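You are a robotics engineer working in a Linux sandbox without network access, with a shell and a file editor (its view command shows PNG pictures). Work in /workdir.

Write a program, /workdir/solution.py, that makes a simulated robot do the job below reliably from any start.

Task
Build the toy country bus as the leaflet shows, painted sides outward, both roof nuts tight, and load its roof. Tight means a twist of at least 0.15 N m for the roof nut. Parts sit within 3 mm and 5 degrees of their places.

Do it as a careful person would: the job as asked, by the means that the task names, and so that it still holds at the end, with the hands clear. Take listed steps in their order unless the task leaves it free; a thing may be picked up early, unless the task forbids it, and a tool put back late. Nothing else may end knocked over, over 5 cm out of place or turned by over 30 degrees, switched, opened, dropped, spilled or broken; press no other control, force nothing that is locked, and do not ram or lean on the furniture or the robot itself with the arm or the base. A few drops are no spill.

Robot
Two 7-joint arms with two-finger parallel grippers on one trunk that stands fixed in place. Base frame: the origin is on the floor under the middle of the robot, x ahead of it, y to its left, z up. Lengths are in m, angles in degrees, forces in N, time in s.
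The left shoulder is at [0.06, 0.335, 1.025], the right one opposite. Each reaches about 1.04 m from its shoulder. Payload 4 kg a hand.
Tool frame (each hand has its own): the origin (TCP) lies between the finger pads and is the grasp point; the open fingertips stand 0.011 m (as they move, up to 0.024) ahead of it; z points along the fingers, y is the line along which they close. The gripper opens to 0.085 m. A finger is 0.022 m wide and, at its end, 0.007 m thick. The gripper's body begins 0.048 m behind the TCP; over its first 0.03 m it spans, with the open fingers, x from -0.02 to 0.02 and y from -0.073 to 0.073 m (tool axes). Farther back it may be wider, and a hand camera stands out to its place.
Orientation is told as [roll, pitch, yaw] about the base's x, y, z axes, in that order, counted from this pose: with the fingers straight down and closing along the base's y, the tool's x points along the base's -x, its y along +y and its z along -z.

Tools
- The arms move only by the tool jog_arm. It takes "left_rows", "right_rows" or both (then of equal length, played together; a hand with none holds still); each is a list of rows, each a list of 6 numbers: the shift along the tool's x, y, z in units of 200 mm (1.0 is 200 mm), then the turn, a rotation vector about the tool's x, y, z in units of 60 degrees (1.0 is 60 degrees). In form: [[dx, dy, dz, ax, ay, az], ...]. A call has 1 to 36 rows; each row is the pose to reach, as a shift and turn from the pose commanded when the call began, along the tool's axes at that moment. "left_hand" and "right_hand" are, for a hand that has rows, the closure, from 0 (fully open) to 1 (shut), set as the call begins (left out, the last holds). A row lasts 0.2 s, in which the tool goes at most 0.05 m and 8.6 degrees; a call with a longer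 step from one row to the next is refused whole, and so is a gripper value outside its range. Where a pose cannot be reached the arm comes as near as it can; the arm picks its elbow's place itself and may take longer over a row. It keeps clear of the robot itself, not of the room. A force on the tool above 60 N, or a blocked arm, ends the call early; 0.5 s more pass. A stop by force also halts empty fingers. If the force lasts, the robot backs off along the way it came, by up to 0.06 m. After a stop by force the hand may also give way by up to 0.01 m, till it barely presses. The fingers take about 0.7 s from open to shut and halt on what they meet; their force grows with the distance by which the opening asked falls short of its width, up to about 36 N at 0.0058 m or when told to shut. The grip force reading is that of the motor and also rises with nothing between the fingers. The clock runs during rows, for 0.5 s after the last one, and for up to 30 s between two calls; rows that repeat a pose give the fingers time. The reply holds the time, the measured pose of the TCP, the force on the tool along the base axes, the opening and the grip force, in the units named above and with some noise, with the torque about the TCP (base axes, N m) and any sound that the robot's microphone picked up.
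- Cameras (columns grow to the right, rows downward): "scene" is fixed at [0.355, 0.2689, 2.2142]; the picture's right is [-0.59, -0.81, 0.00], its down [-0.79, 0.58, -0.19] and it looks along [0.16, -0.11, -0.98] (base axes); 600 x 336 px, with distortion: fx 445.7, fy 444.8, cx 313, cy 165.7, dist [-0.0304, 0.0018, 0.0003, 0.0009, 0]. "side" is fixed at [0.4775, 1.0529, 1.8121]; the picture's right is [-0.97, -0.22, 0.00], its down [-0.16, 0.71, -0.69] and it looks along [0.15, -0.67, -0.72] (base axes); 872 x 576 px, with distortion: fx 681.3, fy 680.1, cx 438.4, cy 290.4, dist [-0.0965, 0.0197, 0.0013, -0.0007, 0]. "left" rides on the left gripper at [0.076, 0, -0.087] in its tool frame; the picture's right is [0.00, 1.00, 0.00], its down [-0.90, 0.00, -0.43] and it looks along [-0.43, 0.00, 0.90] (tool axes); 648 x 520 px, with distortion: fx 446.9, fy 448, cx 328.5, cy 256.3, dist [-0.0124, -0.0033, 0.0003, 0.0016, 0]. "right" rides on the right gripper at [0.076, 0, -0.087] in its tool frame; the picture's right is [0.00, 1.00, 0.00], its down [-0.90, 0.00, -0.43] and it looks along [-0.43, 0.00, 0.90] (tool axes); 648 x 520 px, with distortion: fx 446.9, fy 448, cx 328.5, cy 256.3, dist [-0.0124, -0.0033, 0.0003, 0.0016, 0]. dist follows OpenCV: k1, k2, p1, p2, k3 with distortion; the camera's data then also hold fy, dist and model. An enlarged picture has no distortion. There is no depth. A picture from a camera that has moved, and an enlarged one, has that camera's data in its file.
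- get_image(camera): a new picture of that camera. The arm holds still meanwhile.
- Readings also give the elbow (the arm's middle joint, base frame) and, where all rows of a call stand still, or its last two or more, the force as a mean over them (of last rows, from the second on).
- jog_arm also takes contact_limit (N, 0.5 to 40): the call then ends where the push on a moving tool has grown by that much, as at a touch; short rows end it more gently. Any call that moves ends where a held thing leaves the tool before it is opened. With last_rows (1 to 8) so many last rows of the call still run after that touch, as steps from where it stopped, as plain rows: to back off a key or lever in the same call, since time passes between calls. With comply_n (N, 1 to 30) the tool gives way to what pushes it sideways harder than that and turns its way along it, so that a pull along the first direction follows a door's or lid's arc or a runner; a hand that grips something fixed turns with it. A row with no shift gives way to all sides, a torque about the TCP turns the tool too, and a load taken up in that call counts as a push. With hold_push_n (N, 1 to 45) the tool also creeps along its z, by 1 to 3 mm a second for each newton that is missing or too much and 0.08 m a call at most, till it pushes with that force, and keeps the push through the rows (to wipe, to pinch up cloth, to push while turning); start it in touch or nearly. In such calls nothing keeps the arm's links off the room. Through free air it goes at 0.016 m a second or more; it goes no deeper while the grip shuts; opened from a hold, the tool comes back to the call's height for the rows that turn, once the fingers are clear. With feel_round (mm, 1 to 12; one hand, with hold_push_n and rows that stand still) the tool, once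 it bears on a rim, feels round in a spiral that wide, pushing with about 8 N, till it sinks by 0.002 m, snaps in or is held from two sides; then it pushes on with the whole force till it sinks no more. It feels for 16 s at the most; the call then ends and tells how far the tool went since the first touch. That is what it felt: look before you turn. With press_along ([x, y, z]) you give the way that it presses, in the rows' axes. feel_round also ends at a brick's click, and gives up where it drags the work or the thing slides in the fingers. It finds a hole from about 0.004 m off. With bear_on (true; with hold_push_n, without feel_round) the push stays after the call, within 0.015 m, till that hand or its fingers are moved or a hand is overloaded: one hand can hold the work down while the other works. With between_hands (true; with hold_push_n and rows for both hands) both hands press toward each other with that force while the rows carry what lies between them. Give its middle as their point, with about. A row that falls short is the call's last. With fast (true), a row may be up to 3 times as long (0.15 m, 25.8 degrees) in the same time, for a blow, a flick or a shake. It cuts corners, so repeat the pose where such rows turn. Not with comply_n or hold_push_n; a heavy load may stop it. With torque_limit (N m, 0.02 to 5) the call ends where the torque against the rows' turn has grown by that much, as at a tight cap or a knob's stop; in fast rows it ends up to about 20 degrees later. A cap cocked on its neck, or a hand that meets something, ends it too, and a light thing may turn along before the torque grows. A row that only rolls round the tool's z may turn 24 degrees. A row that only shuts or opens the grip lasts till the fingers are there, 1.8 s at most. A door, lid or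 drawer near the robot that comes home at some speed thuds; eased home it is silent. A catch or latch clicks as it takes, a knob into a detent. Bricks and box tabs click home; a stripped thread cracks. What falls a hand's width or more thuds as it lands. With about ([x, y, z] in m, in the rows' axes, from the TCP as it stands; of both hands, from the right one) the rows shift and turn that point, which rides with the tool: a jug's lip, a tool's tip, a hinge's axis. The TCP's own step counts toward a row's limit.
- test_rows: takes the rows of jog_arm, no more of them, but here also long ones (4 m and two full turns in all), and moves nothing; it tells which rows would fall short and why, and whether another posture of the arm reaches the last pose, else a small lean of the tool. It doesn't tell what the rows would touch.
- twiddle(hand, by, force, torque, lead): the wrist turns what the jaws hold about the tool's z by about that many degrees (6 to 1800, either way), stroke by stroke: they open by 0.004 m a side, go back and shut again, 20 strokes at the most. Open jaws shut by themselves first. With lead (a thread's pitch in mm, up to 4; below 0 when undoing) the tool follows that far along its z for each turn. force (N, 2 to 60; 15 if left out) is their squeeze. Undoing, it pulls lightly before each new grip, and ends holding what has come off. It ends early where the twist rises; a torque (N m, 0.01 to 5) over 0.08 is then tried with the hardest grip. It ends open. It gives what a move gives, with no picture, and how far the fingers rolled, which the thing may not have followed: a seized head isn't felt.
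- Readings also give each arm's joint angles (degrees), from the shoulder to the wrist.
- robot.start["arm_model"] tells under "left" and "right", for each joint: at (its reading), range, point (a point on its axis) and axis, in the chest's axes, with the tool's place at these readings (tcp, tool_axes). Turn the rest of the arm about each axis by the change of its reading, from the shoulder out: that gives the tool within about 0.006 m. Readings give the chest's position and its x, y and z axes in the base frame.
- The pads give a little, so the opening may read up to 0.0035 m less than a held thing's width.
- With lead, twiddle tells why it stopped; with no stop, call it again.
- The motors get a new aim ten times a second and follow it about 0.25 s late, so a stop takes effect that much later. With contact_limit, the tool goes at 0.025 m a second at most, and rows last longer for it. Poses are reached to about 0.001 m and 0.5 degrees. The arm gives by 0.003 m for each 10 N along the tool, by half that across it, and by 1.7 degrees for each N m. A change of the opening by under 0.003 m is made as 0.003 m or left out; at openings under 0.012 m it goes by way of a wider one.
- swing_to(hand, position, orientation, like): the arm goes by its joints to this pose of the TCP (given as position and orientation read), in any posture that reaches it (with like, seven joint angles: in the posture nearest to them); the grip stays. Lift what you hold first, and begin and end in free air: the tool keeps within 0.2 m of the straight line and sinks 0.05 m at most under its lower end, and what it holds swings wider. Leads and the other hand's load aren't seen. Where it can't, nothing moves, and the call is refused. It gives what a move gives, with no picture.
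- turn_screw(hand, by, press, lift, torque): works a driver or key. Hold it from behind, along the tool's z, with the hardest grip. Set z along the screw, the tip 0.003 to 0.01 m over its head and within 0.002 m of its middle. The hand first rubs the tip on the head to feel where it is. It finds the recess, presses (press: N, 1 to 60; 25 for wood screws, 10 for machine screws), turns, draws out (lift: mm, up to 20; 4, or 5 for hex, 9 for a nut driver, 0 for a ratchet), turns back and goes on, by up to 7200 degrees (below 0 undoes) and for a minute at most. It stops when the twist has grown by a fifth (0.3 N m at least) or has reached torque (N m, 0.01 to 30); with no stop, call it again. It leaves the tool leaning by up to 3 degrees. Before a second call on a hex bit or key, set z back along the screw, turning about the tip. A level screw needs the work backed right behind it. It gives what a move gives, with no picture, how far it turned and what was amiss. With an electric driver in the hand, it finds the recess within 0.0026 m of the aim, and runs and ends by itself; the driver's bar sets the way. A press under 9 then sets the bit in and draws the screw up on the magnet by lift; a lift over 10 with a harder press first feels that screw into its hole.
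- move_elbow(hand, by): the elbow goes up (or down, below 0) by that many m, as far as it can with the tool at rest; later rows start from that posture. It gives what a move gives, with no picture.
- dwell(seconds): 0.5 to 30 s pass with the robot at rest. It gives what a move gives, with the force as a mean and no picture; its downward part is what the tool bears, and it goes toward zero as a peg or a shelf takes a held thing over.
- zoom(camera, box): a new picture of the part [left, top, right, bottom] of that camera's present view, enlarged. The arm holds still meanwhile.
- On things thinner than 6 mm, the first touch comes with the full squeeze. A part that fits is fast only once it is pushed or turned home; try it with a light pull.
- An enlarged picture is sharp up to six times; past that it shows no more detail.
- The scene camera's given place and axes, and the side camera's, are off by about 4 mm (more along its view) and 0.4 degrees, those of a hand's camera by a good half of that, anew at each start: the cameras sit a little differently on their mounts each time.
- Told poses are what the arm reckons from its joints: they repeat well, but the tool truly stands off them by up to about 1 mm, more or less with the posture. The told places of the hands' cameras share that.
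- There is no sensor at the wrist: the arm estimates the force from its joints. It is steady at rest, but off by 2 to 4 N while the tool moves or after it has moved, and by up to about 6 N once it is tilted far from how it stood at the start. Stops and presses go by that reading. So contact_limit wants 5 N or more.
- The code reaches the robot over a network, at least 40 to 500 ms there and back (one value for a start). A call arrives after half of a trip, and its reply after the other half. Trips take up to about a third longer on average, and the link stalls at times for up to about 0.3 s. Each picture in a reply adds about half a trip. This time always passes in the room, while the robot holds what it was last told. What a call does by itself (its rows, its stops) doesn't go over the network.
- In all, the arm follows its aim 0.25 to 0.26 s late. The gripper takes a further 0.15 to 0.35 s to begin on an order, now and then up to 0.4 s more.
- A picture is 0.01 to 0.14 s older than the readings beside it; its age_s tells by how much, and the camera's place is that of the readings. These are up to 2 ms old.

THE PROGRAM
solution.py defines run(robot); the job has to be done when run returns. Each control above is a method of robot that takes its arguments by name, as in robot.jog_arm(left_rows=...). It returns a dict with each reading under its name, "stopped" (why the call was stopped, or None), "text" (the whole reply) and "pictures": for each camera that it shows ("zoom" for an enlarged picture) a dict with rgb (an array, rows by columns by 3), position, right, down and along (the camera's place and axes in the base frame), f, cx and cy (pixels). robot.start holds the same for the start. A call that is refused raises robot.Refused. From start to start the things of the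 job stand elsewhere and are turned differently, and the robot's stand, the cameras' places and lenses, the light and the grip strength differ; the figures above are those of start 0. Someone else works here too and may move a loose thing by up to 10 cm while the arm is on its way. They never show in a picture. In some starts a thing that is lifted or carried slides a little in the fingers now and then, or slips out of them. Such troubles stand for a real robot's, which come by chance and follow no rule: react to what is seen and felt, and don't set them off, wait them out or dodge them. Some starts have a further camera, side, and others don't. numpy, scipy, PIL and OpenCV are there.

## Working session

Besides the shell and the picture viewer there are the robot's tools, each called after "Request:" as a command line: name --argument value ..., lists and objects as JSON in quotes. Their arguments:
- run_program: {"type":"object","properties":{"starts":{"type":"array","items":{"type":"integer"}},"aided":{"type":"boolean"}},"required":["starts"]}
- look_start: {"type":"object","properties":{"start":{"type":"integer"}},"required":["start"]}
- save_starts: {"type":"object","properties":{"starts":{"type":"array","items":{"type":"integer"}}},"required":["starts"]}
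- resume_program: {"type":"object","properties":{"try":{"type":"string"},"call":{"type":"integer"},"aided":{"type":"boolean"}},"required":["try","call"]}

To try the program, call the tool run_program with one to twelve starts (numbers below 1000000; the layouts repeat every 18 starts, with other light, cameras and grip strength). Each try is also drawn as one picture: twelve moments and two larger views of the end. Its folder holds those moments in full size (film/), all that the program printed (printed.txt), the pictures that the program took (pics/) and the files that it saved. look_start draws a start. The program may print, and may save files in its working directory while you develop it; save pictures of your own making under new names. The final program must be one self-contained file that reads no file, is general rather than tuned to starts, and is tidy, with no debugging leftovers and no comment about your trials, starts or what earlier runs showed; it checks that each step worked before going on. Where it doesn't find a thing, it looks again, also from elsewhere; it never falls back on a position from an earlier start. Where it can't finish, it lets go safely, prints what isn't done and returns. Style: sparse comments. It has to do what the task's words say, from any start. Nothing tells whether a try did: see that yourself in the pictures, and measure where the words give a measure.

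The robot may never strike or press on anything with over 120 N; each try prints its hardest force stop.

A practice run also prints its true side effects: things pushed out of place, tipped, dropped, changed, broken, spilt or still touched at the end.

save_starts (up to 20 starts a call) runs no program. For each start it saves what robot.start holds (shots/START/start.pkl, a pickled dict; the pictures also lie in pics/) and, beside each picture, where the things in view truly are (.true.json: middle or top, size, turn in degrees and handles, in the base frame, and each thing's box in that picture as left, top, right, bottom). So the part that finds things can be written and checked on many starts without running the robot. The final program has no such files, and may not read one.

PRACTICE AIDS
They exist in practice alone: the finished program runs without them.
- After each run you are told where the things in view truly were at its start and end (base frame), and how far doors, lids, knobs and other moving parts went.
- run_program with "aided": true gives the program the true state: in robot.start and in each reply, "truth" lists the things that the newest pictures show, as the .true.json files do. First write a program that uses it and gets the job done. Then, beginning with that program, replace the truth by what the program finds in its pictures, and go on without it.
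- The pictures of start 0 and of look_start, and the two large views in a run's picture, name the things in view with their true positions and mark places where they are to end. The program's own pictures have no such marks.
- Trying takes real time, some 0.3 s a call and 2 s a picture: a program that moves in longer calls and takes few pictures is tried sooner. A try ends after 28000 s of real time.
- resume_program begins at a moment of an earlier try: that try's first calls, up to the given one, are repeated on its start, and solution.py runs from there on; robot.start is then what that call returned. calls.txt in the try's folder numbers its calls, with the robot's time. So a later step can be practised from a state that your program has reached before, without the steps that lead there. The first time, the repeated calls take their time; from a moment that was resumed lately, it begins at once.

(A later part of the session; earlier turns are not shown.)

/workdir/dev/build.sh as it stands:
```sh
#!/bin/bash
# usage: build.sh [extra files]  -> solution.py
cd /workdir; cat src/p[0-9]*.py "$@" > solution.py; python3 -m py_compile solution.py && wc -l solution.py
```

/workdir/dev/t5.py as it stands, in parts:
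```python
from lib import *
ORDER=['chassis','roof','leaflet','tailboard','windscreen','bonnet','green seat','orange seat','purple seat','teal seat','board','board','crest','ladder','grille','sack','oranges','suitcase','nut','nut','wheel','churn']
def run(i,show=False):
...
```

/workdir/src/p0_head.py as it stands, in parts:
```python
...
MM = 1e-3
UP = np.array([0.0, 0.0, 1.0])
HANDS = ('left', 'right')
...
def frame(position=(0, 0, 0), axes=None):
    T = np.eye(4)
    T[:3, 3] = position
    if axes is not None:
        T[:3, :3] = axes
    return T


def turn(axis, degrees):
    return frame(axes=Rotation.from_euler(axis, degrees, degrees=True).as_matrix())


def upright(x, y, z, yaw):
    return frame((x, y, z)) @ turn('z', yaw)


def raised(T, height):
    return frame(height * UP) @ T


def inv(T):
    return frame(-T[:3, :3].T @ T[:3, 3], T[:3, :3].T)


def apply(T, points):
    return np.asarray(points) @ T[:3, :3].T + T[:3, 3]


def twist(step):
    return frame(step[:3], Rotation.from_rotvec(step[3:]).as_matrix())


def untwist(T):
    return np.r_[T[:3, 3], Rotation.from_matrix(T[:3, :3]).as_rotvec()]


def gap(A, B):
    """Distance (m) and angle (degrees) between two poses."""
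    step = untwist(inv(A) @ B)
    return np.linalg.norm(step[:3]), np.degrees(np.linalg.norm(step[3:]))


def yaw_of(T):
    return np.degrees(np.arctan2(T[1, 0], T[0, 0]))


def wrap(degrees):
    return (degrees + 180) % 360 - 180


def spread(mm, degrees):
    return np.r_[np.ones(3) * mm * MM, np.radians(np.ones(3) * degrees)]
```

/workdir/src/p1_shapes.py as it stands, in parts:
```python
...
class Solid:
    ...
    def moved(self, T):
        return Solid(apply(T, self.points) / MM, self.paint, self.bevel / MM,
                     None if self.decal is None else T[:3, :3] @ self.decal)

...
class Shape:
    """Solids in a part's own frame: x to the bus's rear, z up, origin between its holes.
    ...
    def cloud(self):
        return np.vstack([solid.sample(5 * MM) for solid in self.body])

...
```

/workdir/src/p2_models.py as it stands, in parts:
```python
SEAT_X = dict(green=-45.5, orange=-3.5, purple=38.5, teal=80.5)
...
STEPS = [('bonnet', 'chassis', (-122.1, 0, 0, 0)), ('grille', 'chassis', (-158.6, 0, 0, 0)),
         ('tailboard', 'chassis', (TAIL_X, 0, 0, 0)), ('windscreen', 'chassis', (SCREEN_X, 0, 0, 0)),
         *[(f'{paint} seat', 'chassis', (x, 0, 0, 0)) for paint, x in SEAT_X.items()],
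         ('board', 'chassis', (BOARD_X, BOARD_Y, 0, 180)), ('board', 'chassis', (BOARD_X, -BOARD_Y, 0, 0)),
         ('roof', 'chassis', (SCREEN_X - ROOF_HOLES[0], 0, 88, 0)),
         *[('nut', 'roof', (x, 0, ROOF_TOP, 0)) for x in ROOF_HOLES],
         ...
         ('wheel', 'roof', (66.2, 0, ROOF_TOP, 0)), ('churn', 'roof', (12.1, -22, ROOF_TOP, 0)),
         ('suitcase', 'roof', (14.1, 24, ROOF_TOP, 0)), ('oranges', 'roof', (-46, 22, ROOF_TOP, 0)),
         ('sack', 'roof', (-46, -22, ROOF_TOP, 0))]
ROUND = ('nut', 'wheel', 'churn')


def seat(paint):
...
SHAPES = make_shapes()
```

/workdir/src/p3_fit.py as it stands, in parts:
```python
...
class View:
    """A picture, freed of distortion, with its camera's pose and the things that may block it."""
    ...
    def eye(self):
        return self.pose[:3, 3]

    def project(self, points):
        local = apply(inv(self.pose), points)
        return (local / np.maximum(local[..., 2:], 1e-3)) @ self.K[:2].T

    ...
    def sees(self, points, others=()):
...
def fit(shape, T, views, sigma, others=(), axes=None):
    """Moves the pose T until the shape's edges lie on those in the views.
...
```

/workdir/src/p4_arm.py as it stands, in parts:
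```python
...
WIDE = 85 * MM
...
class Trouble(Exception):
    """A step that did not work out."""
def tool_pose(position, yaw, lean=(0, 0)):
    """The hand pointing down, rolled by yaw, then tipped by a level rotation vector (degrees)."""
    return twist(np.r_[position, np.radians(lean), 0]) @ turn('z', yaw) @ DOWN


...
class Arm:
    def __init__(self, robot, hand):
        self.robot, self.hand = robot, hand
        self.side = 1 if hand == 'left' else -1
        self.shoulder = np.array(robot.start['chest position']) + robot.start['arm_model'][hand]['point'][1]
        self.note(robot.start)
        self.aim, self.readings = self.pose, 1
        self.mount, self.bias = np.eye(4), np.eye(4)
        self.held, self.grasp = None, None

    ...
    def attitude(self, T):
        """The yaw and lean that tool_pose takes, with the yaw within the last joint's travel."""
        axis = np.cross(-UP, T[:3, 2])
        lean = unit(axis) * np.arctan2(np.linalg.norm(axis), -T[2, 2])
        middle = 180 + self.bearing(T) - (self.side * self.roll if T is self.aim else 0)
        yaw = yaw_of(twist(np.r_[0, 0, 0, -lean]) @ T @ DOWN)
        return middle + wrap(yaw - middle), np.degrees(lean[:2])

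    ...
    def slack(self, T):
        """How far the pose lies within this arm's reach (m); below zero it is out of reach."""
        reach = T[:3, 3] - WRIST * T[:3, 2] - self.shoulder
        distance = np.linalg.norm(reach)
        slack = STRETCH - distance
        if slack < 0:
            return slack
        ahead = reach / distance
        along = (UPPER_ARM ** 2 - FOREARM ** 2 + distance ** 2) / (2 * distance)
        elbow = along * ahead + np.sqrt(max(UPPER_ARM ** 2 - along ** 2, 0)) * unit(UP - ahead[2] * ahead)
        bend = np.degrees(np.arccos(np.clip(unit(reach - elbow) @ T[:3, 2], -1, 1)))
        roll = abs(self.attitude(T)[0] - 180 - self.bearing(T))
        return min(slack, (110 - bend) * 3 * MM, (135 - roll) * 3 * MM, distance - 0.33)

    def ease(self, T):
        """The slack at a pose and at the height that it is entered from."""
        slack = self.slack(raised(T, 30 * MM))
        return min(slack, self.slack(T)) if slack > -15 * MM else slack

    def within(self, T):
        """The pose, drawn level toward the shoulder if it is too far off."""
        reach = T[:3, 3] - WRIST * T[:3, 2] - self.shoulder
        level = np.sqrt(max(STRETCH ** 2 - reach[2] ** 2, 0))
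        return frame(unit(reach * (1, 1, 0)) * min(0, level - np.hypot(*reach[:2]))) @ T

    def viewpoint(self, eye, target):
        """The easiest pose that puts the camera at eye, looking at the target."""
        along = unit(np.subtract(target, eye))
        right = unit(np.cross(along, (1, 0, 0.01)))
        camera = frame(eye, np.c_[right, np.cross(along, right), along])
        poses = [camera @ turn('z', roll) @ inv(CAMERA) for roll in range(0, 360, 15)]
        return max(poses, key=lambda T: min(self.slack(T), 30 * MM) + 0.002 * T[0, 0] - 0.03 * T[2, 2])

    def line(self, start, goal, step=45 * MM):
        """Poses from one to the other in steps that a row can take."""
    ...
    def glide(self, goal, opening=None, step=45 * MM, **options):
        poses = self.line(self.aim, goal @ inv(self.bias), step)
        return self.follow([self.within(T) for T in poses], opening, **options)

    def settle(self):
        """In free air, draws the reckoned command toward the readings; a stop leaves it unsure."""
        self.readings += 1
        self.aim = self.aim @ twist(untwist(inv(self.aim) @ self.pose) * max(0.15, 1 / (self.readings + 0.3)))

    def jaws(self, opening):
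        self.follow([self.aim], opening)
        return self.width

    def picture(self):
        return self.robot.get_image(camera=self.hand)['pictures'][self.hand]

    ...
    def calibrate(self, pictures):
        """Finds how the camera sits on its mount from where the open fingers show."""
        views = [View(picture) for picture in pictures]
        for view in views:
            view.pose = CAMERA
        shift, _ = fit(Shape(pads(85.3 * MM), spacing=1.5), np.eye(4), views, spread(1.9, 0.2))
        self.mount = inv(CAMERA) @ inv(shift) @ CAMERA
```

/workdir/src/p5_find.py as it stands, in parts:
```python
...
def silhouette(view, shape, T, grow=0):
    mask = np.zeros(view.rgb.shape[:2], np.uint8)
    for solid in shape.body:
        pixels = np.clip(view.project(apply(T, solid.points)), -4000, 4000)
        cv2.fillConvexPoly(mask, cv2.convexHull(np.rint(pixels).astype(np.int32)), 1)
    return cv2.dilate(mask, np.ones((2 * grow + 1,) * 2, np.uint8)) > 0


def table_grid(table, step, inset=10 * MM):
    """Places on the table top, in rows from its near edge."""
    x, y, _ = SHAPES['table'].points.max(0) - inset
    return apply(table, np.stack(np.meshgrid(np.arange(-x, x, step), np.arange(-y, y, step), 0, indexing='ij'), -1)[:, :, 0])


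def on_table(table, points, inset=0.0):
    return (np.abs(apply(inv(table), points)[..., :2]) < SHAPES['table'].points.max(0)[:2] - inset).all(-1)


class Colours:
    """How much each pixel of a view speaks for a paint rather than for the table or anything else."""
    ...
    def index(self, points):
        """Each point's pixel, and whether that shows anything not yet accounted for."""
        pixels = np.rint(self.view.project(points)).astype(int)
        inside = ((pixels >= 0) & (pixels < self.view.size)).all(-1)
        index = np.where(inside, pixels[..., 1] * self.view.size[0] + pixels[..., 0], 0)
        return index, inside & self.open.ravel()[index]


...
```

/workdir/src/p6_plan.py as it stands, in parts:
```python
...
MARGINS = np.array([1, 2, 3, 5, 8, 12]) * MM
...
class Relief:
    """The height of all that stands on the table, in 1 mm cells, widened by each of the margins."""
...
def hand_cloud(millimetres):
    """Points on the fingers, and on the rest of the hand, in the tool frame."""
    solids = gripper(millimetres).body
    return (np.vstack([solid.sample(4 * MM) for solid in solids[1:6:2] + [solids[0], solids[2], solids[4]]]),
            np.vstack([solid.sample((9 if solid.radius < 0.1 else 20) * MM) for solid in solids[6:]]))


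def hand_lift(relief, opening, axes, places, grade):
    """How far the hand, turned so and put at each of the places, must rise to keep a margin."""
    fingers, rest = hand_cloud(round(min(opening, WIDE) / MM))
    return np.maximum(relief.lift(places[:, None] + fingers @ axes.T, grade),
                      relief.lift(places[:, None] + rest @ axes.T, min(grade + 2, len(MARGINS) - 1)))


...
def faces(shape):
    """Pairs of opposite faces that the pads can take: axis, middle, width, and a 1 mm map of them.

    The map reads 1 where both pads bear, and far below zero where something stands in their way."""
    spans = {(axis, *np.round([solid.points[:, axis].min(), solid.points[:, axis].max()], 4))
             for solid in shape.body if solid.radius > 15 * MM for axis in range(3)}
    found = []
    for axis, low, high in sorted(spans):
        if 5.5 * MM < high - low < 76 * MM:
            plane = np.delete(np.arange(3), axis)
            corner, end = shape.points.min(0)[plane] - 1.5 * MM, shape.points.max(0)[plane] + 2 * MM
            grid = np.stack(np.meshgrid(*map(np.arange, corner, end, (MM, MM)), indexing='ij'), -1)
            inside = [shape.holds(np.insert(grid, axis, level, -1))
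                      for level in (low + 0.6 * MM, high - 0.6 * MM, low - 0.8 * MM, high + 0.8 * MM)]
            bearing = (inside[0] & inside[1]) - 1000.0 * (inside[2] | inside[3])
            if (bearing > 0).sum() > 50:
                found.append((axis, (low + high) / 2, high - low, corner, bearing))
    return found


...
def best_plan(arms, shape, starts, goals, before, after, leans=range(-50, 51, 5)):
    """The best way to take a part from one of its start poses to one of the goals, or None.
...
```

```bash
cd /workdir; python3 - <<'E'
s=open('src/p6_plan.py').read()
s=s.replace('''    spans = {(axis, *np.round([solid.points[:, axis].min(), solid.points[:, axis].max()], 4))
             for solid in shape.body if solid.radius > 15 * MM for axis in range(3)}
''','''    spans = {(axis, *np.round([solid.points[:, axis].min(), solid.points[:, axis].max()], 4))
             for solid in shape.body if solid.radius > 15 * MM for axis in range(3)}
    spans |= {(axis, -high, high) for axis, low, high in spans if (axis, -high, -low) in spans}
''')
open('src/p6_plan.py','w').write(s)
s=open('src/p4_arm.py').read()
s=s.replace("self.held, self.grasp = None, None","self.held, self.grip, self.span = None, None, None")
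open('src/p4_arm.py','w').write(s)
E
cat > src/p7_bench.py <<'E'


# ---------------------------------------------------------------- the table and what is known to be on it

TABLE = frame((0.87, 0.08, 0.74))
SEARCH_ORDER = ['chassis', 'roof', 'leaflet', 'tailboard', 'windscreen', 'bonnet', *(f'{paint} seat' for paint in SEAT_X),
                'board', 'board', 'crest', 'ladder', 'grille', 'sack', 'oranges', 'suitcase', 'nut', 'nut', 'wheel', 'churn']
SURE, FOUND = 0.68, 1.45


class Thing:
    def __init__(self, kind):
        self.kind, self.shape = kind, SHAPES[kind]
        self.pose, self.base = None, None


class Bench:
    """Keeps track of the things and moves the arms among them."""

    def __init__(self, robot):
        self.robot = robot
        self.arms = [Arm(robot, hand) for hand in HANDS]
        self.table = TABLE
        self.things = [Thing(kind) for kind in SEARCH_ORDER]
        self.chassis, self.roof = self.things[:2]
        self.active, self.assemblies = None, {}

    def family(self, thing):
        """The thing and all that is fitted on it."""
        return [thing] + [rider for part in self.things if part.base is thing for rider in self.family(part)]

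    def put(self, thing, T):
        shift = T @ inv(thing.pose)
        for member in self.family(thing):
            member.pose = shift @ member.pose

    def placed(self, without=()):
        return [(t.shape, t.pose) for t in self.things if t.pose is not None and t not in without]

    def relief(self, without=()):
        return Relief(self.placed([*without, *(arm.held for arm in self.arms)]), self.table)

    def assembly(self, members):
        """One shape for things that are fitted together, in the frame of the first."""
        key = tuple(members)
        if len(key) == 1:
            return key[0].shape
        if key not in self.assemblies:
            back = inv(key[0].pose)
            self.assemblies[key] = Shape([solid.moved(back @ t.pose) for t in key for solid in t.shape.solids], 3.0)
        return self.assemblies[key]

    # ------------------------------------------------------------ moving

    def headroom(self, arm, relief, T, opening=None, grade=-1):
        """How far the hand, with what it holds, must rise from the pose to stand clear."""
        lift = max(hand_lift(relief, width, T[:3, :3], T[None, :3, 3], grade % len(MARGINS))[0]
                   for width in {arm.width, opening or arm.width})
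        return max(lift, relief.lift(apply(T @ arm.grip, arm.held.shape.cloud), grade)) if arm.held else lift

    def move(self, arm, goal, opening=None, **options):
        """A straight move in free air."""
        stopped = arm.glide(goal, opening, **options)
        if stopped and stopped != 'out of reach':
            raise Trouble(f'the {arm.hand} arm was stopped: {stopped}')
        if arm.held and arm.width < arm.span - 5 * MM:
            raise Trouble(f'the {arm.held.kind} left the hand')
        arm.settle()

    def travel(self, arm, goal, opening=None):
        """Up, across and down to the goal, which the hand must be able to reach from above."""
        if self.active not in (None, arm):
            self.park(self.active)
        self.active = arm
        relief, start = self.relief(), arm.tool
        way = [arm.within(T) for T in [start] + arm.line(arm.aim, goal, 12 * MM)]
        height = max(T[2, 3] + self.headroom(arm, relief, T, opening) for T in way)
        if height > start[2, 3] + MM:
            self.move(arm, raised(arm.aim @ arm.bias, height - start[2, 3]))
        self.move(arm, raised(goal, max(0, height - goal[2, 3])), opening)
        if height > goal[2, 3] + 0.2 * MM:
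            self.move(arm, goal, step=30 * MM)

    def park(self, arm):
        self.active = None
        self.travel(arm, tool_pose((0.42, 0.55 * arm.side, 1.03), 180, (0, -15)))
        self.active = None

    # ------------------------------------------------------------ looking

    def view_from(self, eye, target, arms=None):
        """A view by whichever open hand gets there most easily."""
        poses = {arm: arm.viewpoint(eye, target) for arm in arms or self.arms}
        arm = max(poses, key=lambda a: min(a.slack(poses[a]), 30 * MM) + 5 * MM * (a is self.active))
        goal = arm.within(poses[arm])
        self.travel(arm, raised(goal, max(0, self.headroom(arm, self.relief(), goal, WIDE))), WIDE)
        return arm, arm.picture()

    def overview(self, shift=0.0):
        """Views of the whole table from above and from its near side."""
        x, level = self.table[0, 3] - 0.16 + shift, self.table[2, 3]
        views = []
        for arm, rows in zip(self.arms, ((0.1, 0.3, 0.5), (0.0, -0.17, -0.34))):
            stations = [((0.43, rows[0] + 0.1 * arm.side, level + 0.36), (x + 0.07, rows[0], level))]
            stations += [((x, y + shift, level + 0.41), (x, y + shift, level)) for y in rows]
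            pictures = [self.view_from(eye, target, [arm])[1] for eye, target in stations]
            arm.calibrate(pictures)
            views += [arm.view(picture) for picture in pictures]
        return views

    def sights(self, views, without=()):
        sights = [Colours(view, self.table) for view in views]
        for sight, (shape, T) in itertools.product(sights, self.placed(without)):
            sight.open &= ~silhouette(sight.view, shape, T, 1)
        return sights

    def survey(self):
        """Finds the table and everything on it."""
        views = []
        for shift in (0.0, -0.05):
            views += self.overview(shift)
            self.table, _ = fit(SHAPES['table'], TABLE, views, np.r_[10 * MM, 10 * MM, 0.1 * MM, np.radians([0.01, 0.01, 1])])
            self.park(self.active)
            sights = self.sights(views + [View(self.robot.get_image(camera='scene')['pictures']['scene'])])
            for thing in (t for t in self.things if t.pose is None):
                leaflet = thing.kind == 'leaflet'
                yaws = range(-135, -44, 5) if leaflet else [0] if thing.kind in ROUND else range(0, 360, 10)
                found = search(sights if leaflet else sights[:-1], thing.shape, np.eye(4), self.table, self.placed(), yaws)
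                if found and found[0][0] > FOUND:
                    thing.pose = found[0][1]
                    for sight in sights:
                        sight.open &= ~silhouette(sight.view, thing.shape, thing.pose, 1)
            if all(thing.pose is not None for thing in self.things):
                break
        for thing in (t for t in self.things if t.pose is not None):
            self.orient(thing, views)

    def orient(self, thing, views):
        """Tells a part's front from its back by its mark; one without a mark is turned like the bus."""
        if thing.shape.mark:
            score = mark_score(self.sights(views, [thing]), thing.shape, thing.pose)
            if abs(score) < 0.7:
                middle = apply(thing.pose, thing.shape.middle)
                across = thing.pose[:3, int(thing.kind == 'board')]
                looks = [self.view_from(middle + 0.24 * UP + side * 0.13 * across, middle) for side in (1, -1)]
                score += 2 * mark_score(self.sights([arm.view(picture) for arm, picture in looks], [thing]), thing.shape, thing.pose)
        elif thing.kind in ALIKE_BOTH_WAYS and self.chassis.pose is not None:
            score = thing.pose[:3, 0] @ self.chassis.pose[:3, 0]
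        else:
            return
        if score < 0:
            thing.pose = thing.pose @ turn('z', 180)

    def refit(self, shape, T, view, near, far, without, axes=None):
        """A fit with the usual doubt, or with a wide one where that is clearly better."""
        others = self.placed(without)
        close, wide = (fit(shape, T, [view], sigma, others, axes) for sigma in (near, far))
        if wide[1] > close[1] + 0.06:
            return fit(shape, wide[0], [view], near, others, axes)
        return close

    def confirm(self, thing, view):
        """Corrects the pose of a thing, and of what is fitted on it. False if it isn't there."""
        members = [thing] + [t for t in self.things if t.base is thing and t is not self.roof]
        near, far = (np.r_[mm * MM, mm * MM, 0.8 * MM, np.radians([0.15, 0.15, degrees])] for mm, degrees in ((1.5, 1), (8, 6)))
        T, quality = self.refit(self.assembly(members), thing.pose, view, near, far, members)
        if quality > SURE:
            self.put(thing, T)
        return quality > SURE

    def confirm_held(self, arm, view):
        """Corrects where the held part sits in the fingers. False if it isn't seen there."""
        thing = arm.held
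        sag = 2.0 if thing is self.roof else 0.3
        near, far = (np.r_[mm * MM, 0.3 * MM, mm * MM, np.radians([sag, degrees, 0.3])] for mm, degrees in ((1, 0.7), (6, 8)))
        T, quality = self.refit(thing.shape, view.tool @ arm.grip, view, near, far, [thing], view.tool[:3, :3])
        if quality > SURE:
            arm.grip = inv(view.tool) @ T
        thing.pose = view.tool @ arm.grip
        return quality > SURE

    def refind(self, thing):
        """Searches for a thing that isn't where it was: near that place first, then on the whole table."""
        members = self.family(thing)
        shape, views = self.assembly(members), []
        x, y, _ = apply(thing.pose, thing.shape.middle)
        level = self.table[2, 3]
        for everywhere in (False, True):
            if everywhere:
                views += self.overview()
            else:
                for dx, dy in ((-0.04, -0.09), (-0.04, 0.09), (-0.16, 0)):
                    arm, picture = self.view_from((min(x, 0.8) + dx, y + dy, level + 0.38), (x, y + dy / 2, level))
                    views.append(arm.view(picture))
            sights = self.sights(views, members)
            found = search(sights, shape, np.eye(4), self.table, self.placed(members),
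                           [0] if thing.kind in ROUND else range(0, 360, 10))
            if found and found[0][0] > FOUND:
                self.put(thing, found[0][1])
                return self.orient(thing, views)
        raise Trouble(f'the {thing.kind} was not found')
E
python3 - <<'E'
s=open('/workdir/src/p2_models.py').read()
s=s.replace("ROUND = ('nut', 'wheel', 'churn')\n","ROUND = ('nut', 'wheel', 'churn')\nALIKE_BOTH_WAYS = ('bonnet', 'ladder', 'suitcase', 'oranges', 'sack')\n")
open('/workdir/src/p2_models.py','w').write(s)
E
cat > src/p8_job.py <<'E'


# ---------------------------------------------------------------- building the bus

PEG, STUD = 9 * MM, 16 * MM
TOUCH = 8
BERTH = (-0.255, -0.11)


def variants(thing, T, half=False):
    """The poses that come to the same as T."""
    return [T @ turn('z', angle) for angle in (range(0, 180 if half else 360, 30) if thing.kind in ROUND else [0])]


def misfit(shape, T, goal):
    """How far the shape's foot stands above its place at the most, and how far beside it."""
    foot = 0.8 * shape.points[shape.points[:, 2] < shape.points[:, 2].min() + MM]
    off = apply(T, foot) - apply(goal, foot)
    return off[:, 2].max(), np.linalg.norm(off[:, :2], axis=1).max()


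class Builder(Bench):
    def plan(self, thing, goals, start=None, **limits):
        """The best way to carry a thing, from its own place or another, to one of the goals."""
        after = self.relief([thing])
        before = self.relief() if start is None else Relief(self.placed([thing]) + [(thing.shape, start)], self.table)
        starts = [(T, 0.0) for T in variants(thing, thing.pose if start is None else start, half=True)]
        return best_plan(self.arms, thing.shape, starts, goals, before, after, **limits)

    def take(self, thing, plan):
        """Looks at the thing from close by and grasps it."""
        arm, twirl = plan.arm, inv(thing.pose) @ plan.start
        look = plan.start @ plan.grasp @ frame((0, 0, -35 * MM))
        self.travel(arm, arm.within(raised(look, max(0, self.headroom(arm, self.relief(), look, plan.opening)))), plan.opening)
        if not self.confirm(thing.base or thing, arm.look()):
            self.refind(self.chassis if thing.base else thing)
            raise Trouble(f'the {thing.kind} was not where it had been')
        if misfit(thing.shape, thing.pose @ twirl, plan.start)[1] > 6 * MM:
            raise Trouble(f'the {thing.kind} has moved')
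        thing.pose = thing.pose @ twirl
        goal = thing.pose @ plan.grasp
        self.travel(arm, raised(goal, max(8 * MM, self.headroom(arm, self.relief(), goal, grade=4))))
        if arm.glide(goal, step=10 * MM, contact_limit=TOUCH) and arm.tool[2, 3] > goal[2, 3] + 3 * MM:
            raise Trouble(f'something is in the way of the {thing.kind}')
        slip = untwist(inv(arm.tool) @ goal) * (1, 0, 1, 0, 1, 0)
        if not -5 * MM < arm.jaws(0) - plan.width < 2 * MM:
            arm.jaws(plan.opening)
            raise Trouble(f'the fingers missed the {thing.kind}')
        arm.held, arm.grip, arm.span = thing, twist(slip) @ inv(plan.grasp), plan.width

    def let_go(self, arm):
        arm.held.pose, arm.held = arm.tool @ arm.grip, None
        arm.jaws(min(WIDE, arm.span + 5 * MM))

    def set_down(self, arm, goal):
        """Stands the held part on the table."""
        thing = arm.held
        self.travel(arm, raised(goal @ inv(arm.grip), 15 * MM))
        self.confirm_held(arm, arm.look())
        self.move(arm, raised(goal @ inv(arm.grip), 6 * MM))
        arm.glide(raised(goal @ inv(arm.grip), -1.5 * MM), step=4 * MM, contact_limit=TOUCH)
        self.let_go(arm)
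        thing.pose = upright(*thing.pose[:2, 3], goal[2, 3], yaw_of(thing.pose))

    def spots(self, thing, banned=()):
        """Free places on the table, the handiest first, each as upright poses with their costs."""
        relief = Relief(self.placed([thing]) + list(banned), self.table)
        free = cv2.distanceTransform((relief.maps[0] < self.table[2, 3] + 2 * MM).astype(np.uint8), cv2.DIST_L2, 5) * MM
        grid = table_grid(self.table, 12 * MM)[:28].reshape(-1, 3)
        bearing = yaw_of(self.chassis.pose)
        turns = range(0, 360, 30) if thing.kind in ROUND else (0, -45, 45, -90, 90, 135, -135, 180)
        poses = [turn('z', bearing + angle) for angle in turns]
        gaps = []
        for T in poses:
            points = grid[:, None] + apply(T, thing.shape.cloud[::4])
            cells = relief.cells(points)
            gaps.append(free[cells[..., 0], cells[..., 1]].min(1) * on_table(self.table, points, 15 * MM).all(1))
        far = np.min([np.linalg.norm((grid - arm.shoulder)[:, :2], axis=1) for arm in self.arms], axis=0)
        score = (np.minimum(gaps[0], 45 * MM) - 0.5 * np.maximum(far - 0.63, 0)
                 - 0.04 * np.linalg.norm(grid - thing.pose[:3, 3], axis=1)) - (gaps[0] < 15 * MM)
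        while score.max() > -0.2:
            k = score.argmax()
            yield [(frame(grid[k]) @ T, 0 if thing.kind in ROUND else abs(angle) / 90)
                   for T, angle, room_left in zip(poses, turns, gaps) if room_left[k] >= 15 * MM]
            score[np.linalg.norm(grid - grid[k], axis=1) < 50 * MM] = -1

    def restand(self, thing, banned=(), suits=lambda T: True):
        """Carries a loose thing to a free place that suits."""
        for goals in itertools.islice(self.spots(thing, banned), 10):
            plan = self.plan(thing, goals)
            if plan and suits(plan.goal):
                self.take(thing, plan)
                return self.set_down(plan.arm, plan.goal)
        raise Trouble(f'no way was found to move the {thing.kind}')

    def line_up(self, arm, base, place, height, offset=np.zeros(3)):
        """Brings the held part to that height over its place, going by the pictures."""
        thing = arm.held
        for _ in range(4):
            view = arm.look()
            if not self.confirm_held(arm, view):
                raise Trouble(f'the {thing.kind} is not seen in the fingers')
            if not self.confirm(base, view) and thing is not self.roof:
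                raise Trouble('the bus is not seen under the hand')
            goal = frame(offset) @ base.pose @ place
            above, beside = misfit(thing.shape, thing.pose, goal)
            if above < height + 4 * MM and beside < 0.7 * MM:
                return
            if above > height + 4 * MM:
                self.move(arm, raised(goal, (thing.pose - goal)[2, 3]) @ inv(arm.grip))
            if arm.glide(raised(goal, height) @ inv(arm.grip), step=10 * MM, contact_limit=TOUCH):
                self.move(arm, raised(arm.tool, 6 * MM))
            elif above < height + 4 * MM and beside < 2 * MM:
                return
            arm.settle()

    def insert(self, arm, base, place, drop):
        """Lowers the held part onto its pegs until it is home, or the drop above that."""
        thing = arm.held
        length = STUD if thing is self.roof else PEG
        goal = base.pose @ place @ inv(arm.grip)
        self.travel(arm, arm.within(raised(goal, max(length + 4 * MM, self.headroom(arm, self.relief(), goal, grade=2)))))
        ahead, aside = np.cross(goal[:3, 1], UP), goal[:3, 1]
        for offset in (0 * ahead, 0 * ahead, ahead, -ahead, aside, -aside):
            self.line_up(arm, base, place, length + 3 * MM, 1.5 * MM * offset)
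            goal = frame(1.5 * MM * offset) @ base.pose @ place
            for push in (TOUCH, 20, 40):
                arm.glide(raised(goal, drop - (0 if drop else push * 0.3 * MM)) @ inv(arm.grip), step=3 * MM, contact_limit=push)
                view = arm.look()
                self.confirm_held(arm, view), self.confirm(base, view)
                above, _ = misfit(thing.shape, thing.pose, base.pose @ place)
                if above < drop + 2.2 * MM:
                    return
                if above > length - 2.5 * MM:
                    break
            self.move(arm, raised(arm.tool, length + 3 * MM - (thing.pose - goal)[2, 3]))
        raise Trouble(f'the {thing.kind} did not go onto its pegs')

    def press(self, arm, thing, tool):
        """Pushes a part home with the shut fingers, at the place where they held it."""
        self.move(arm, raised(arm.tool, 12 * MM))
        arm.jaws(0)
        top = apply(thing.pose, thing.shape.points)[:, 2].max()
        low = apply(tool, hand_cloud(0)[0])[:, 2].min()
        arm.glide(raised(tool, top - low - 8 * MM), step=4 * MM, contact_limit=20)

    def check(self, arm, thing, base, place):
        """Draws the hand back and sees whether the part sits in its place."""
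        self.move(arm, raised(arm.tool, 30 * MM))
        thing.pose = base.pose @ place
        view = arm.look()
        self.confirm(base, view)
        T, quality = self.refit(thing.shape, base.pose @ place, view, spread(0.8, 0.6), spread(4, 4), [thing])
        above, beside = misfit(thing.shape, T, base.pose @ place)
        if quality < SURE or max(above, beside) > 2.5 * MM:
            thing.pose = T
            raise Trouble(f'the {thing.kind} does not sit in its place')
        thing.pose, thing.base = base.pose @ place, base

    def goals(self, thing, T):
        drops = (0, 3, 4.5) if thing.kind == 'board' else (0,)
        return [(raised(U, drop * MM), 0.3 * drop) for U in variants(thing, T) for drop in drops]

    def install(self, thing, base, place):
        """Takes a loose part to its place, by way of the table if no grasp serves both ends."""
        limits = dict(leans=[0]) if thing.kind == 'nut' else {}
        plan = self.plan(thing, self.goals(thing, base.pose @ place), **limits)
        if not plan:
            self.restand(thing, suits=lambda T: self.plan(thing, self.goals(thing, base.pose @ place), T, **limits))
            plan = self.plan(thing, self.goals(thing, base.pose @ place), **limits)
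            if not plan:
                raise Trouble(f'no grasp takes the {thing.kind} to its place')
        arm, drop = plan.arm, (plan.goal - base.pose @ place)[2, 3]
        place = inv(base.pose) @ raised(plan.goal, -drop)
        if thing is self.roof:
            self.travel(arm, arm.within(raised(plan.goal @ plan.grasp, 20 * MM)), WIDE)
            self.confirm(base, arm.look())
        self.take(thing, plan)
        if thing.kind == 'nut':
            self.screw_on(arm, base, place)
        else:
            self.insert(arm, base, place, drop)
            tool = arm.tool
            self.let_go(arm)
            if drop > MM:
                thing.pose = base.pose @ place
                self.press(arm, thing, tool)
        self.check(arm, thing, base, place)

    def drag(self, handle, way):
        """Slides the bus through the poses by a part that is fitted on it."""
        bus, relative = self.family(self.chassis), inv(self.chassis.pose) @ handle.pose
        plan = best_plan(self.arms, handle.shape, [(handle.pose, 0)], [(way[-1] @ relative, 0)], self.relief(), self.relief(bus))
        if not plan:
            raise Trouble('no grasp was found to move the bus')
        self.take(handle, plan)
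        arm = plan.arm
        arm.held, level = None, arm.tool[2, 3]
        for T in way:
            goal = T @ relative @ inv(arm.grip)
            stopped = arm.glide(raised(goal, level - goal[2, 3]), step=12 * MM)
            self.put(self.chassis, arm.tool @ arm.grip @ inv(relative))
            if stopped:
                break
        arm.jaws(plan.opening)
        self.put(self.chassis, upright(*self.chassis.pose[:2, 3], way[-1][2, 3], yaw_of(self.chassis.pose)))
        self.move(arm, raised(arm.tool, 45 * MM))
        if not self.confirm(self.chassis, arm.look()):
            self.refind(self.chassis)

    def swept(self, way):
        """The chassis at short steps along a way."""
        poses = [self.chassis.pose] + way
        return [(self.chassis.shape, A @ twist(share * untwist(inv(A) @ B)))
                for A, B in zip(poses, poses[1:]) for share in np.linspace(0, 1, 8)]

    def nudge(self, handle):
        """Draws the bus as near as the loose things allow."""
        relief, T = self.relief(self.family(self.chassis)), self.chassis.pose
        outline = self.chassis.shape.cloud * (1, 1, 0) + (0, 0, 10 * MM) - self.chassis.shape.points[:, 2].min() * -UP
        poses = [frame((-dx, 0, 0)) @ T @ turn('z', angle) for dx in np.arange(0, 70 * MM, 5 * MM) for angle in range(-8, 9, 2)]
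        poses = [U for U in poses if relief.lift(apply(U, outline), 4) < 0]
        goal = min(poses, key=lambda U: apply(U, (-60 * MM, 0, 0))[0] + abs(wrap(yaw_of(U) + 90)) * MM, default=T)
        if gap(goal, T)[0] > 8 * MM:
            self.drag(handle, [goal])

    def berth(self, handle):
        """Clears a lane and slides the bus to where both hands reach it from straight above."""
        T = self.chassis.pose
        x, y, _ = apply(self.table, (*BERTH, 0))
        way = [upright(x, T[1, 3], T[2, 3], yaw_of(self.table) - 90), upright(x, y, T[2, 3], yaw_of(self.table) - 90)]
        lane = self.swept(way)
        relief = Relief(lane, self.table)
        for thing in self.things:
            if thing not in self.family(self.chassis) and thing.kind != 'leaflet':
                if relief.lift(apply(thing.pose, thing.shape.cloud) * (1, 1, 0) + (self.table[2, 3] + 8 * MM) * UP, 4) > 0:
                    self.persist(self.restand, thing, lane)
        self.drag(handle, way)

    def recover(self, thing):
        """After a failed step: stands down what is still held, or finds what was lost."""
        for arm in (a for a in self.arms if a.held):
            if arm.jaws(0) > arm.span - 5 * MM:
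                self.set_down(arm, next(self.spots(arm.held))[0][0])
            else:
                lost, arm.held = arm.held, None
                lost.pose = arm.tool @ arm.grip
                self.refind(lost)

    def persist(self, step, thing, *arguments):
        for attempt in range(5):
            try:
                return step(thing, *arguments)
            except Trouble as trouble:
                print(f'Trying again: {trouble}.')
                self.recover(thing)
        raise Trouble(f'the step with the {thing.kind} failed again and again')

    def build(self):
        self.survey()
        for kind, base, (x, y, z, yaw) in STEPS:
            self.step(kind, self.chassis if base == 'chassis' else self.roof, upright(x * MM, y * MM, z * MM, yaw))

    def step(self, kind, base, place):
        loose = [t for t in self.things if t.kind == kind and not t.base and t.pose is not None]
        if not loose:
            raise Trouble(f'the {kind} was not found')
        thing = loose[0]
        self.persist(self.install, thing, base, place)
        if kind == 'bonnet':
            self.persist(self.nudge, thing)
        if kind == 'teal seat':
            self.persist(self.berth, next(t for t in self.things if t.kind == 'orange seat'))

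    def screw_on(self, arm, base, place):
        raise SystemExit
E
cat > dev/hook.py <<'E'


# ---- development hooks
import pickle, time, os, traceback
LOG=None
def log(*a):
    LOG.write(' '.join(str(x) for x in a)+'\n'); LOG.flush()
class Counted:
    def __init__(s,r,n=0): s.r=r; s.n=n; s.start=r.start; s.t=0; s.last=r.start
    def __getattr__(s,k):
        f=getattr(s.r,k)
        if not callable(f) or isinstance(f,type): return f
        def g(**kw):
            s.n+=1; rep=f(**kw); s.t=rep.get('t',s.t); s.last=rep
            if rep.get('stopped') or k not in('jog_arm','get_image') or 'sound' in rep['text'] or 'reach' in rep['text']:
                log(f'   #{s.n} {k} |',' / '.join(l for l in rep['text'].split('\n') if not l.startswith(('left_','right_','chest','t:')))[:260],[np.round(rep[h+'_ft_force'],1).tolist() for h in HANDS if h+'_rows' in kw or kw.get('hand')==h])
            return rep
        return g
def f3(v): return '('+' '.join('%.1f'%x for x in v)+')'
def delta(A,B):
    return f3((B-A)[:3,3]/MM)+f3(np.degrees(Rotation.from_matrix(B[:3,:3]@A[:3,:3].T).as_rotvec()))
def overlay(view, items, others=()):
    im=view.rgb[:,:,::-1].copy()
    for shape,T in items:
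        p,a,w=shape.outline(apply(inv(T),view.eye)); P=apply(T,p); P=P[view.sees(P,others)]
        for u,v in view.project(P): cv2.circle(im,(int(u*16),int(v*16)),14,(255,0,255),-1,cv2.LINE_AA,4)
    return im
def spy(cls,name,before=None,after=None):
    f=getattr(cls,name)
    def g(s,*a,**k):
        if before: before(s,*a,**k)
        r=f(s,*a,**k)
        if after: after(s,r,*a,**k)
        return r
    setattr(cls,name,g)
def _refit(s,r,shape,T,view,near,far,without,axes=None):
    n=s.robot.n; kind=without[0].kind; m=frame(shape.middle)
    log(f'   #{n} fit {kind}{" held" if axes is not None else ""} q{r[1]:.2f}',delta(T@m,r[0]@m))
    os.makedirs('fits',exist_ok=True); cv2.imwrite(f'fits/{n:04d}_{kind.replace(" ","")}.jpg',overlay(view,[(shape,r[0])],s.placed(without)))
spy(Bench,'refit',after=_refit)
def _take(s,thing,p):
    a=p.arm; st=p.start@p.grasp; g=p.goal@p.grasp
    log(f' #{s.robot.n} t{s.robot.t:.0f} take {thing.kind} m{p.merit:.1f} {a.hand} w{p.width/MM:.0f} o{p.opening/MM:.0f} at {f3(p.grasp[:3,3]/MM)} yaw {a.attitude(st)[0]:.0f}>{a.attitude(g)[0]:.0f} lean {f3(a.attitude(st)[1])} ease {a.ease(st)/MM:.0f} {a.ease(g)/MM:.0f} from {f3(p.start[:2,3]/MM)} to {f3(p.goal[:2,3]/MM)}')
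spy(Builder,'take',_take,lambda s,r,t,p:log(f'   #{s.robot.n} gripped {p.arm.width/MM:.1f}',delta(inv(p.grasp),p.arm.grip)))
_misfit=misfit
def misfit(*a):
    r=_misfit(*a); import sys; log('     misfit',sys._getframe(1).f_code.co_name,f3(np.array(r)/MM)); return r
spy(Bench,'refind',lambda s,t:log(f' #{s.robot.n} REFIND {t.kind}'),lambda s,r,t:log('  refound',f3(t.pose[:3,3]/MM),f3(t.pose[2,:3]),round(yaw_of(t.pose))))
_search=search
def search(sights,shape,*a):
    r=_search(sights,shape,*a); log('  search',next((k for k,v in SHAPES.items() if v is shape),'?'),' '.join(f'{m:.2f}{f3(T[:2,3]/MM)}{yaw_of(T):.0f}' for m,T in r[:3])); return r
_ms=mark_score
def mark_score(sights,shape,T):
    r=_ms(sights,shape,T); log('  mark',shape.mark,round(r,2)); return r
_print=print
def print(*a): log('PRINT',*a); _print(*a)
def dump(s,tag):
    idx={id(t):k for k,t in enumerate(s.things)}
    pickle.dump(dict(n=s.robot.n,table=s.table,things=[(t.pose,idx.get(id(t.base))) for t in s.things],active=s.arms.index(s.active) if s.active else None,
        arms=[(a.aim,a.mount,a.bias,a.readings,idx.get(id(a.held)),a.grip,a.span) for a in s.arms]),open(f'state_{s.robot.n}.pkl','wb'))
    log(f'== #{s.robot.n} t{s.robot.t:.0f} cpu{time.process_time():.0f} {tag}')
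def load(s,f):
    d=pickle.load(open(f,'rb')); s.robot.n=d['n']; s.table=d['table']; s.active=None if d['active'] is None else s.arms[d['active']]
    for t,(p,b) in zip(s.things,d['things']): t.pose=p; t.base=None if b is None else s.things[b]
    for a,(aim,mo,bi,re,h,gr,sp) in zip(s.arms,d['arms']): a.aim,a.mount,a.bias,a.readings,a.grip,a.span=aim,mo,bi,re,gr,sp; a.held=None if h is None else s.things[h]
spy(Builder,'step',lambda s,k,*a:dump(s,k))
def begin(robot,state=None):
    global LOG
    LOG=open('log.txt','w')
    if state:
        st=pickle.load(open('/workdir/shots/0/start.pkl','rb'))
        for k in ('arm_model','chest position'): robot.start.setdefault(k,st[k])
    b=Builder(Counted(robot))
    if state: load(b,state)
    return b
E
cat > dev/e8.py <<'E'
def run(robot):
    b=begin(robot)
    try: b.build()
    except (Trouble,SystemExit) as e: print('END',repr(e))
    except Exception: log(traceback.format_exc()); print('CRASH')
E
dev/build.sh dev/hook.py dev/e8.py
```

```text
1487 solution.py
```

```bash
cd /workdir && ls src dev runs && wc -l src/*.py dev/hook.py dev/e8.py && cat dev/hook.py dev/e8.py dev/build.sh
```

```text
dev:
base.py
build.sh
bundle.py
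calib.py
e1.py
e2.py
e3.py
e4.py
e5.py
e6.py
e7.py
e8.py
found1.pkl
found10.pkl
found13.pkl
found17.pkl
found2.pkl
found3.pkl
found6.pkl
found7.pkl
grect.py
hook.py
lib.py
mosaic.py
ortho.py
rect.py
sheet.py
t1.py
t2.py
t3.py
t4.py
t5.py
t6.py
t7.py
t8.py

runs:
002_start0
003_start0
004_start0
005_start0
006_start0
007_start0
008_start0
009_start0
010_start0
010_start13
010_start15
010_start2
010_start4
010_start8
011_start1
011_start10
011_start13
011_start17
011_start2
011_start3
011_start6
011_start7

src:
p0_head.py
p1_shapes.py
p2_models.py
p3_fit.py
p4_arm.py
p5_find.py
p6_plan.py
p7_bench.py
p8_job.py
   76 src/p0_head.py
  142 src/p1_shapes.py
   82 src/p2_models.py
  119 src/p3_fit.py
  174 src/p4_arm.py
  182 src/p5_find.py
  155 src/p6_plan.py
  201 src/p7_bench.py
  276 src/p8_job.py
   75 dev/hook.py
    5 dev/e8.py
 1487 total


# ---- development hooks
import pickle, time, os, traceback
LOG=None
def log(*a):
    LOG.write(' '.join(str(x) for x in a)+'\n'); LOG.flush()
class Counted:
    def __init__(s,r,n=0): s.r=r; s.n=n; s.start=r.start; s.t=0; s.last=r.start
    def __getattr__(s,k):
        f=getattr(s.r,k)
        if not callable(f) or isinstance(f,type): return f
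        def g(**kw):
            s.n+=1; rep=f(**kw); s.t=rep.get('t',s.t); s.last=rep
            if rep.get('stopped') or k not in('jog_arm','get_image') or 'sound' in rep['text'] or 'reach' in rep['text']:
                log(f'   #{s.n} {k} |',' / '.join(l for l in rep['text'].split('\n') if not l.startswith(('left_','right_','chest','t:')))[:260],[np.round(rep[h+'_ft_force'],1).tolist() for h in HANDS if h+'_rows' in kw or kw.get('hand')==h])
            return rep
        return g
def f3(v): return '('+' '.join('%.1f'%x for x in v)+')'
def delta(A,B):
    return f3((B-A)[:3,3]/MM)+f3(np.degrees(Rotation.from_matrix(B[:3,:3]@A[:3,:3].T).as_rotvec()))
def overlay(view, items, others=()):
    im=view.rgb[:,:,::-1].copy()
    for shape,T in items:
        p,a,w=shape.outline(apply(inv(T),view.eye)); P=apply(T,p); P=P[view.sees(P,others)]
        for u,v in view.project(P): cv2.circle(im,(int(u*16),int(v*16)),14,(255,0,255),-1,cv2.LINE_AA,4)
    return im
def spy(cls,name,before=None,after=None):
    f=getattr(cls,name)
    def g(s,*a,**k):
        if before: before(s,*a,**k)
        r=f(s,*a,**k)
        if after: after(s,r,*a,**k)
        return r
    setattr(cls,name,g)
def _refit(s,r,shape,T,view,near,far,without,axes=None):
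    n=s.robot.n; kind=without[0].kind; m=frame(shape.middle)
    log(f'   #{n} fit {kind}{" held" if axes is not None else ""} q{r[1]:.2f}',delta(T@m,r[0]@m))
    os.makedirs('fits',exist_ok=True); cv2.imwrite(f'fits/{n:04d}_{kind.replace(" ","")}.jpg',overlay(view,[(shape,r[0])],s.placed(without)))
spy(Bench,'refit',after=_refit)
def _take(s,thing,p):
    a=p.arm; st=p.start@p.grasp; g=p.goal@p.grasp
    log(f' #{s.robot.n} t{s.robot.t:.0f} take {thing.kind} m{p.merit:.1f} {a.hand} w{p.width/MM:.0f} o{p.opening/MM:.0f} at {f3(p.grasp[:3,3]/MM)} yaw {a.attitude(st)[0]:.0f}>{a.attitude(g)[0]:.0f} lean {f3(a.attitude(st)[1])} ease {a.ease(st)/MM:.0f} {a.ease(g)/MM:.0f} from {f3(p.start[:2,3]/MM)} to {f3(p.goal[:2,3]/MM)}')
spy(Builder,'take',_take,lambda s,r,t,p:log(f'   #{s.robot.n} gripped {p.arm.width/MM:.1f}',delta(inv(p.grasp),p.arm.grip)))
_misfit=misfit
def misfit(*a):
    r=_misfit(*a); import sys; log('     misfit',sys._getframe(1).f_code.co_name,f3(np.array(r)/MM)); return r
spy(Bench,'refind',lambda s,t:log(f' #{s.robot.n} REFIND {t.kind}'),lambda s,r,t:log('  refound',f3(t.pose[:3,3]/MM),f3(t.pose[2,:3]),round(yaw_of(t.pose))))
_search=search
def search(sights,shape,*a):
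    r=_search(sights,shape,*a); log('  search',next((k for k,v in SHAPES.items() if v is shape),'?'),' '.join(f'{m:.2f}{f3(T[:2,3]/MM)}{yaw_of(T):.0f}' for m,T in r[:3])); return r
_ms=mark_score
def mark_score(sights,shape,T):
    r=_ms(sights,shape,T); log('  mark',shape.mark,round(r,2)); return r
_print=print
def print(*a): log('PRINT',*a); _print(*a)
def dump(s,tag):
    idx={id(t):k for k,t in enumerate(s.things)}
    pickle.dump(dict(n=s.robot.n,table=s.table,things=[(t.pose,idx.get(id(t.base))) for t in s.things],active=s.arms.index(s.active) if s.active else None,
        arms=[(a.aim,a.mount,a.bias,a.readings,idx.get(id(a.held)),a.grip,a.span) for a in s.arms]),open(f'state_{s.robot.n}.pkl','wb'))
    log(f'== #{s.robot.n} t{s.robot.t:.0f} cpu{time.process_time():.0f} {tag}')
def load(s,f):
    d=pickle.load(open(f,'rb')); s.robot.n=d['n']; s.table=d['table']; s.active=None if d['active'] is None else s.arms[d['active']]
    for t,(p,b) in zip(s.things,d['things']): t.pose=p; t.base=None if b is None else s.things[b]
    for a,(aim,mo,bi,re,h,gr,sp) in zip(s.arms,d['arms']): a.aim,a.mount,a.bias,a.readings,a.grip,a.span=aim,mo,bi,re,gr,sp; a.held=None if h is None else s.things[h]
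spy(Builder,'step',lambda s,k,*a:dump(s,k))
def begin(robot,state=None):
    global LOG
    LOG=open('log.txt','w')
    if state:
        st=pickle.load(open('/workdir/shots/0/start.pkl','rb'))
        for k in ('arm_model','chest position'): robot.start.setdefault(k,st[k])
    b=Builder(Counted(robot))
    if state: load(b,state)
    return b
def run(robot):
    b=begin(robot)
    try: b.build()
    except (Trouble,SystemExit) as e: print('END',repr(e))
    except Exception: log(traceback.format_exc()); print('CRASH')
#!/bin/bash
# usage: build.sh [extra files]  -> solution.py
cd /workdir; cat src/p[0-9]*.py "$@" > solution.py; python3 -m py_compile solution.py && wc -l solution.py
```

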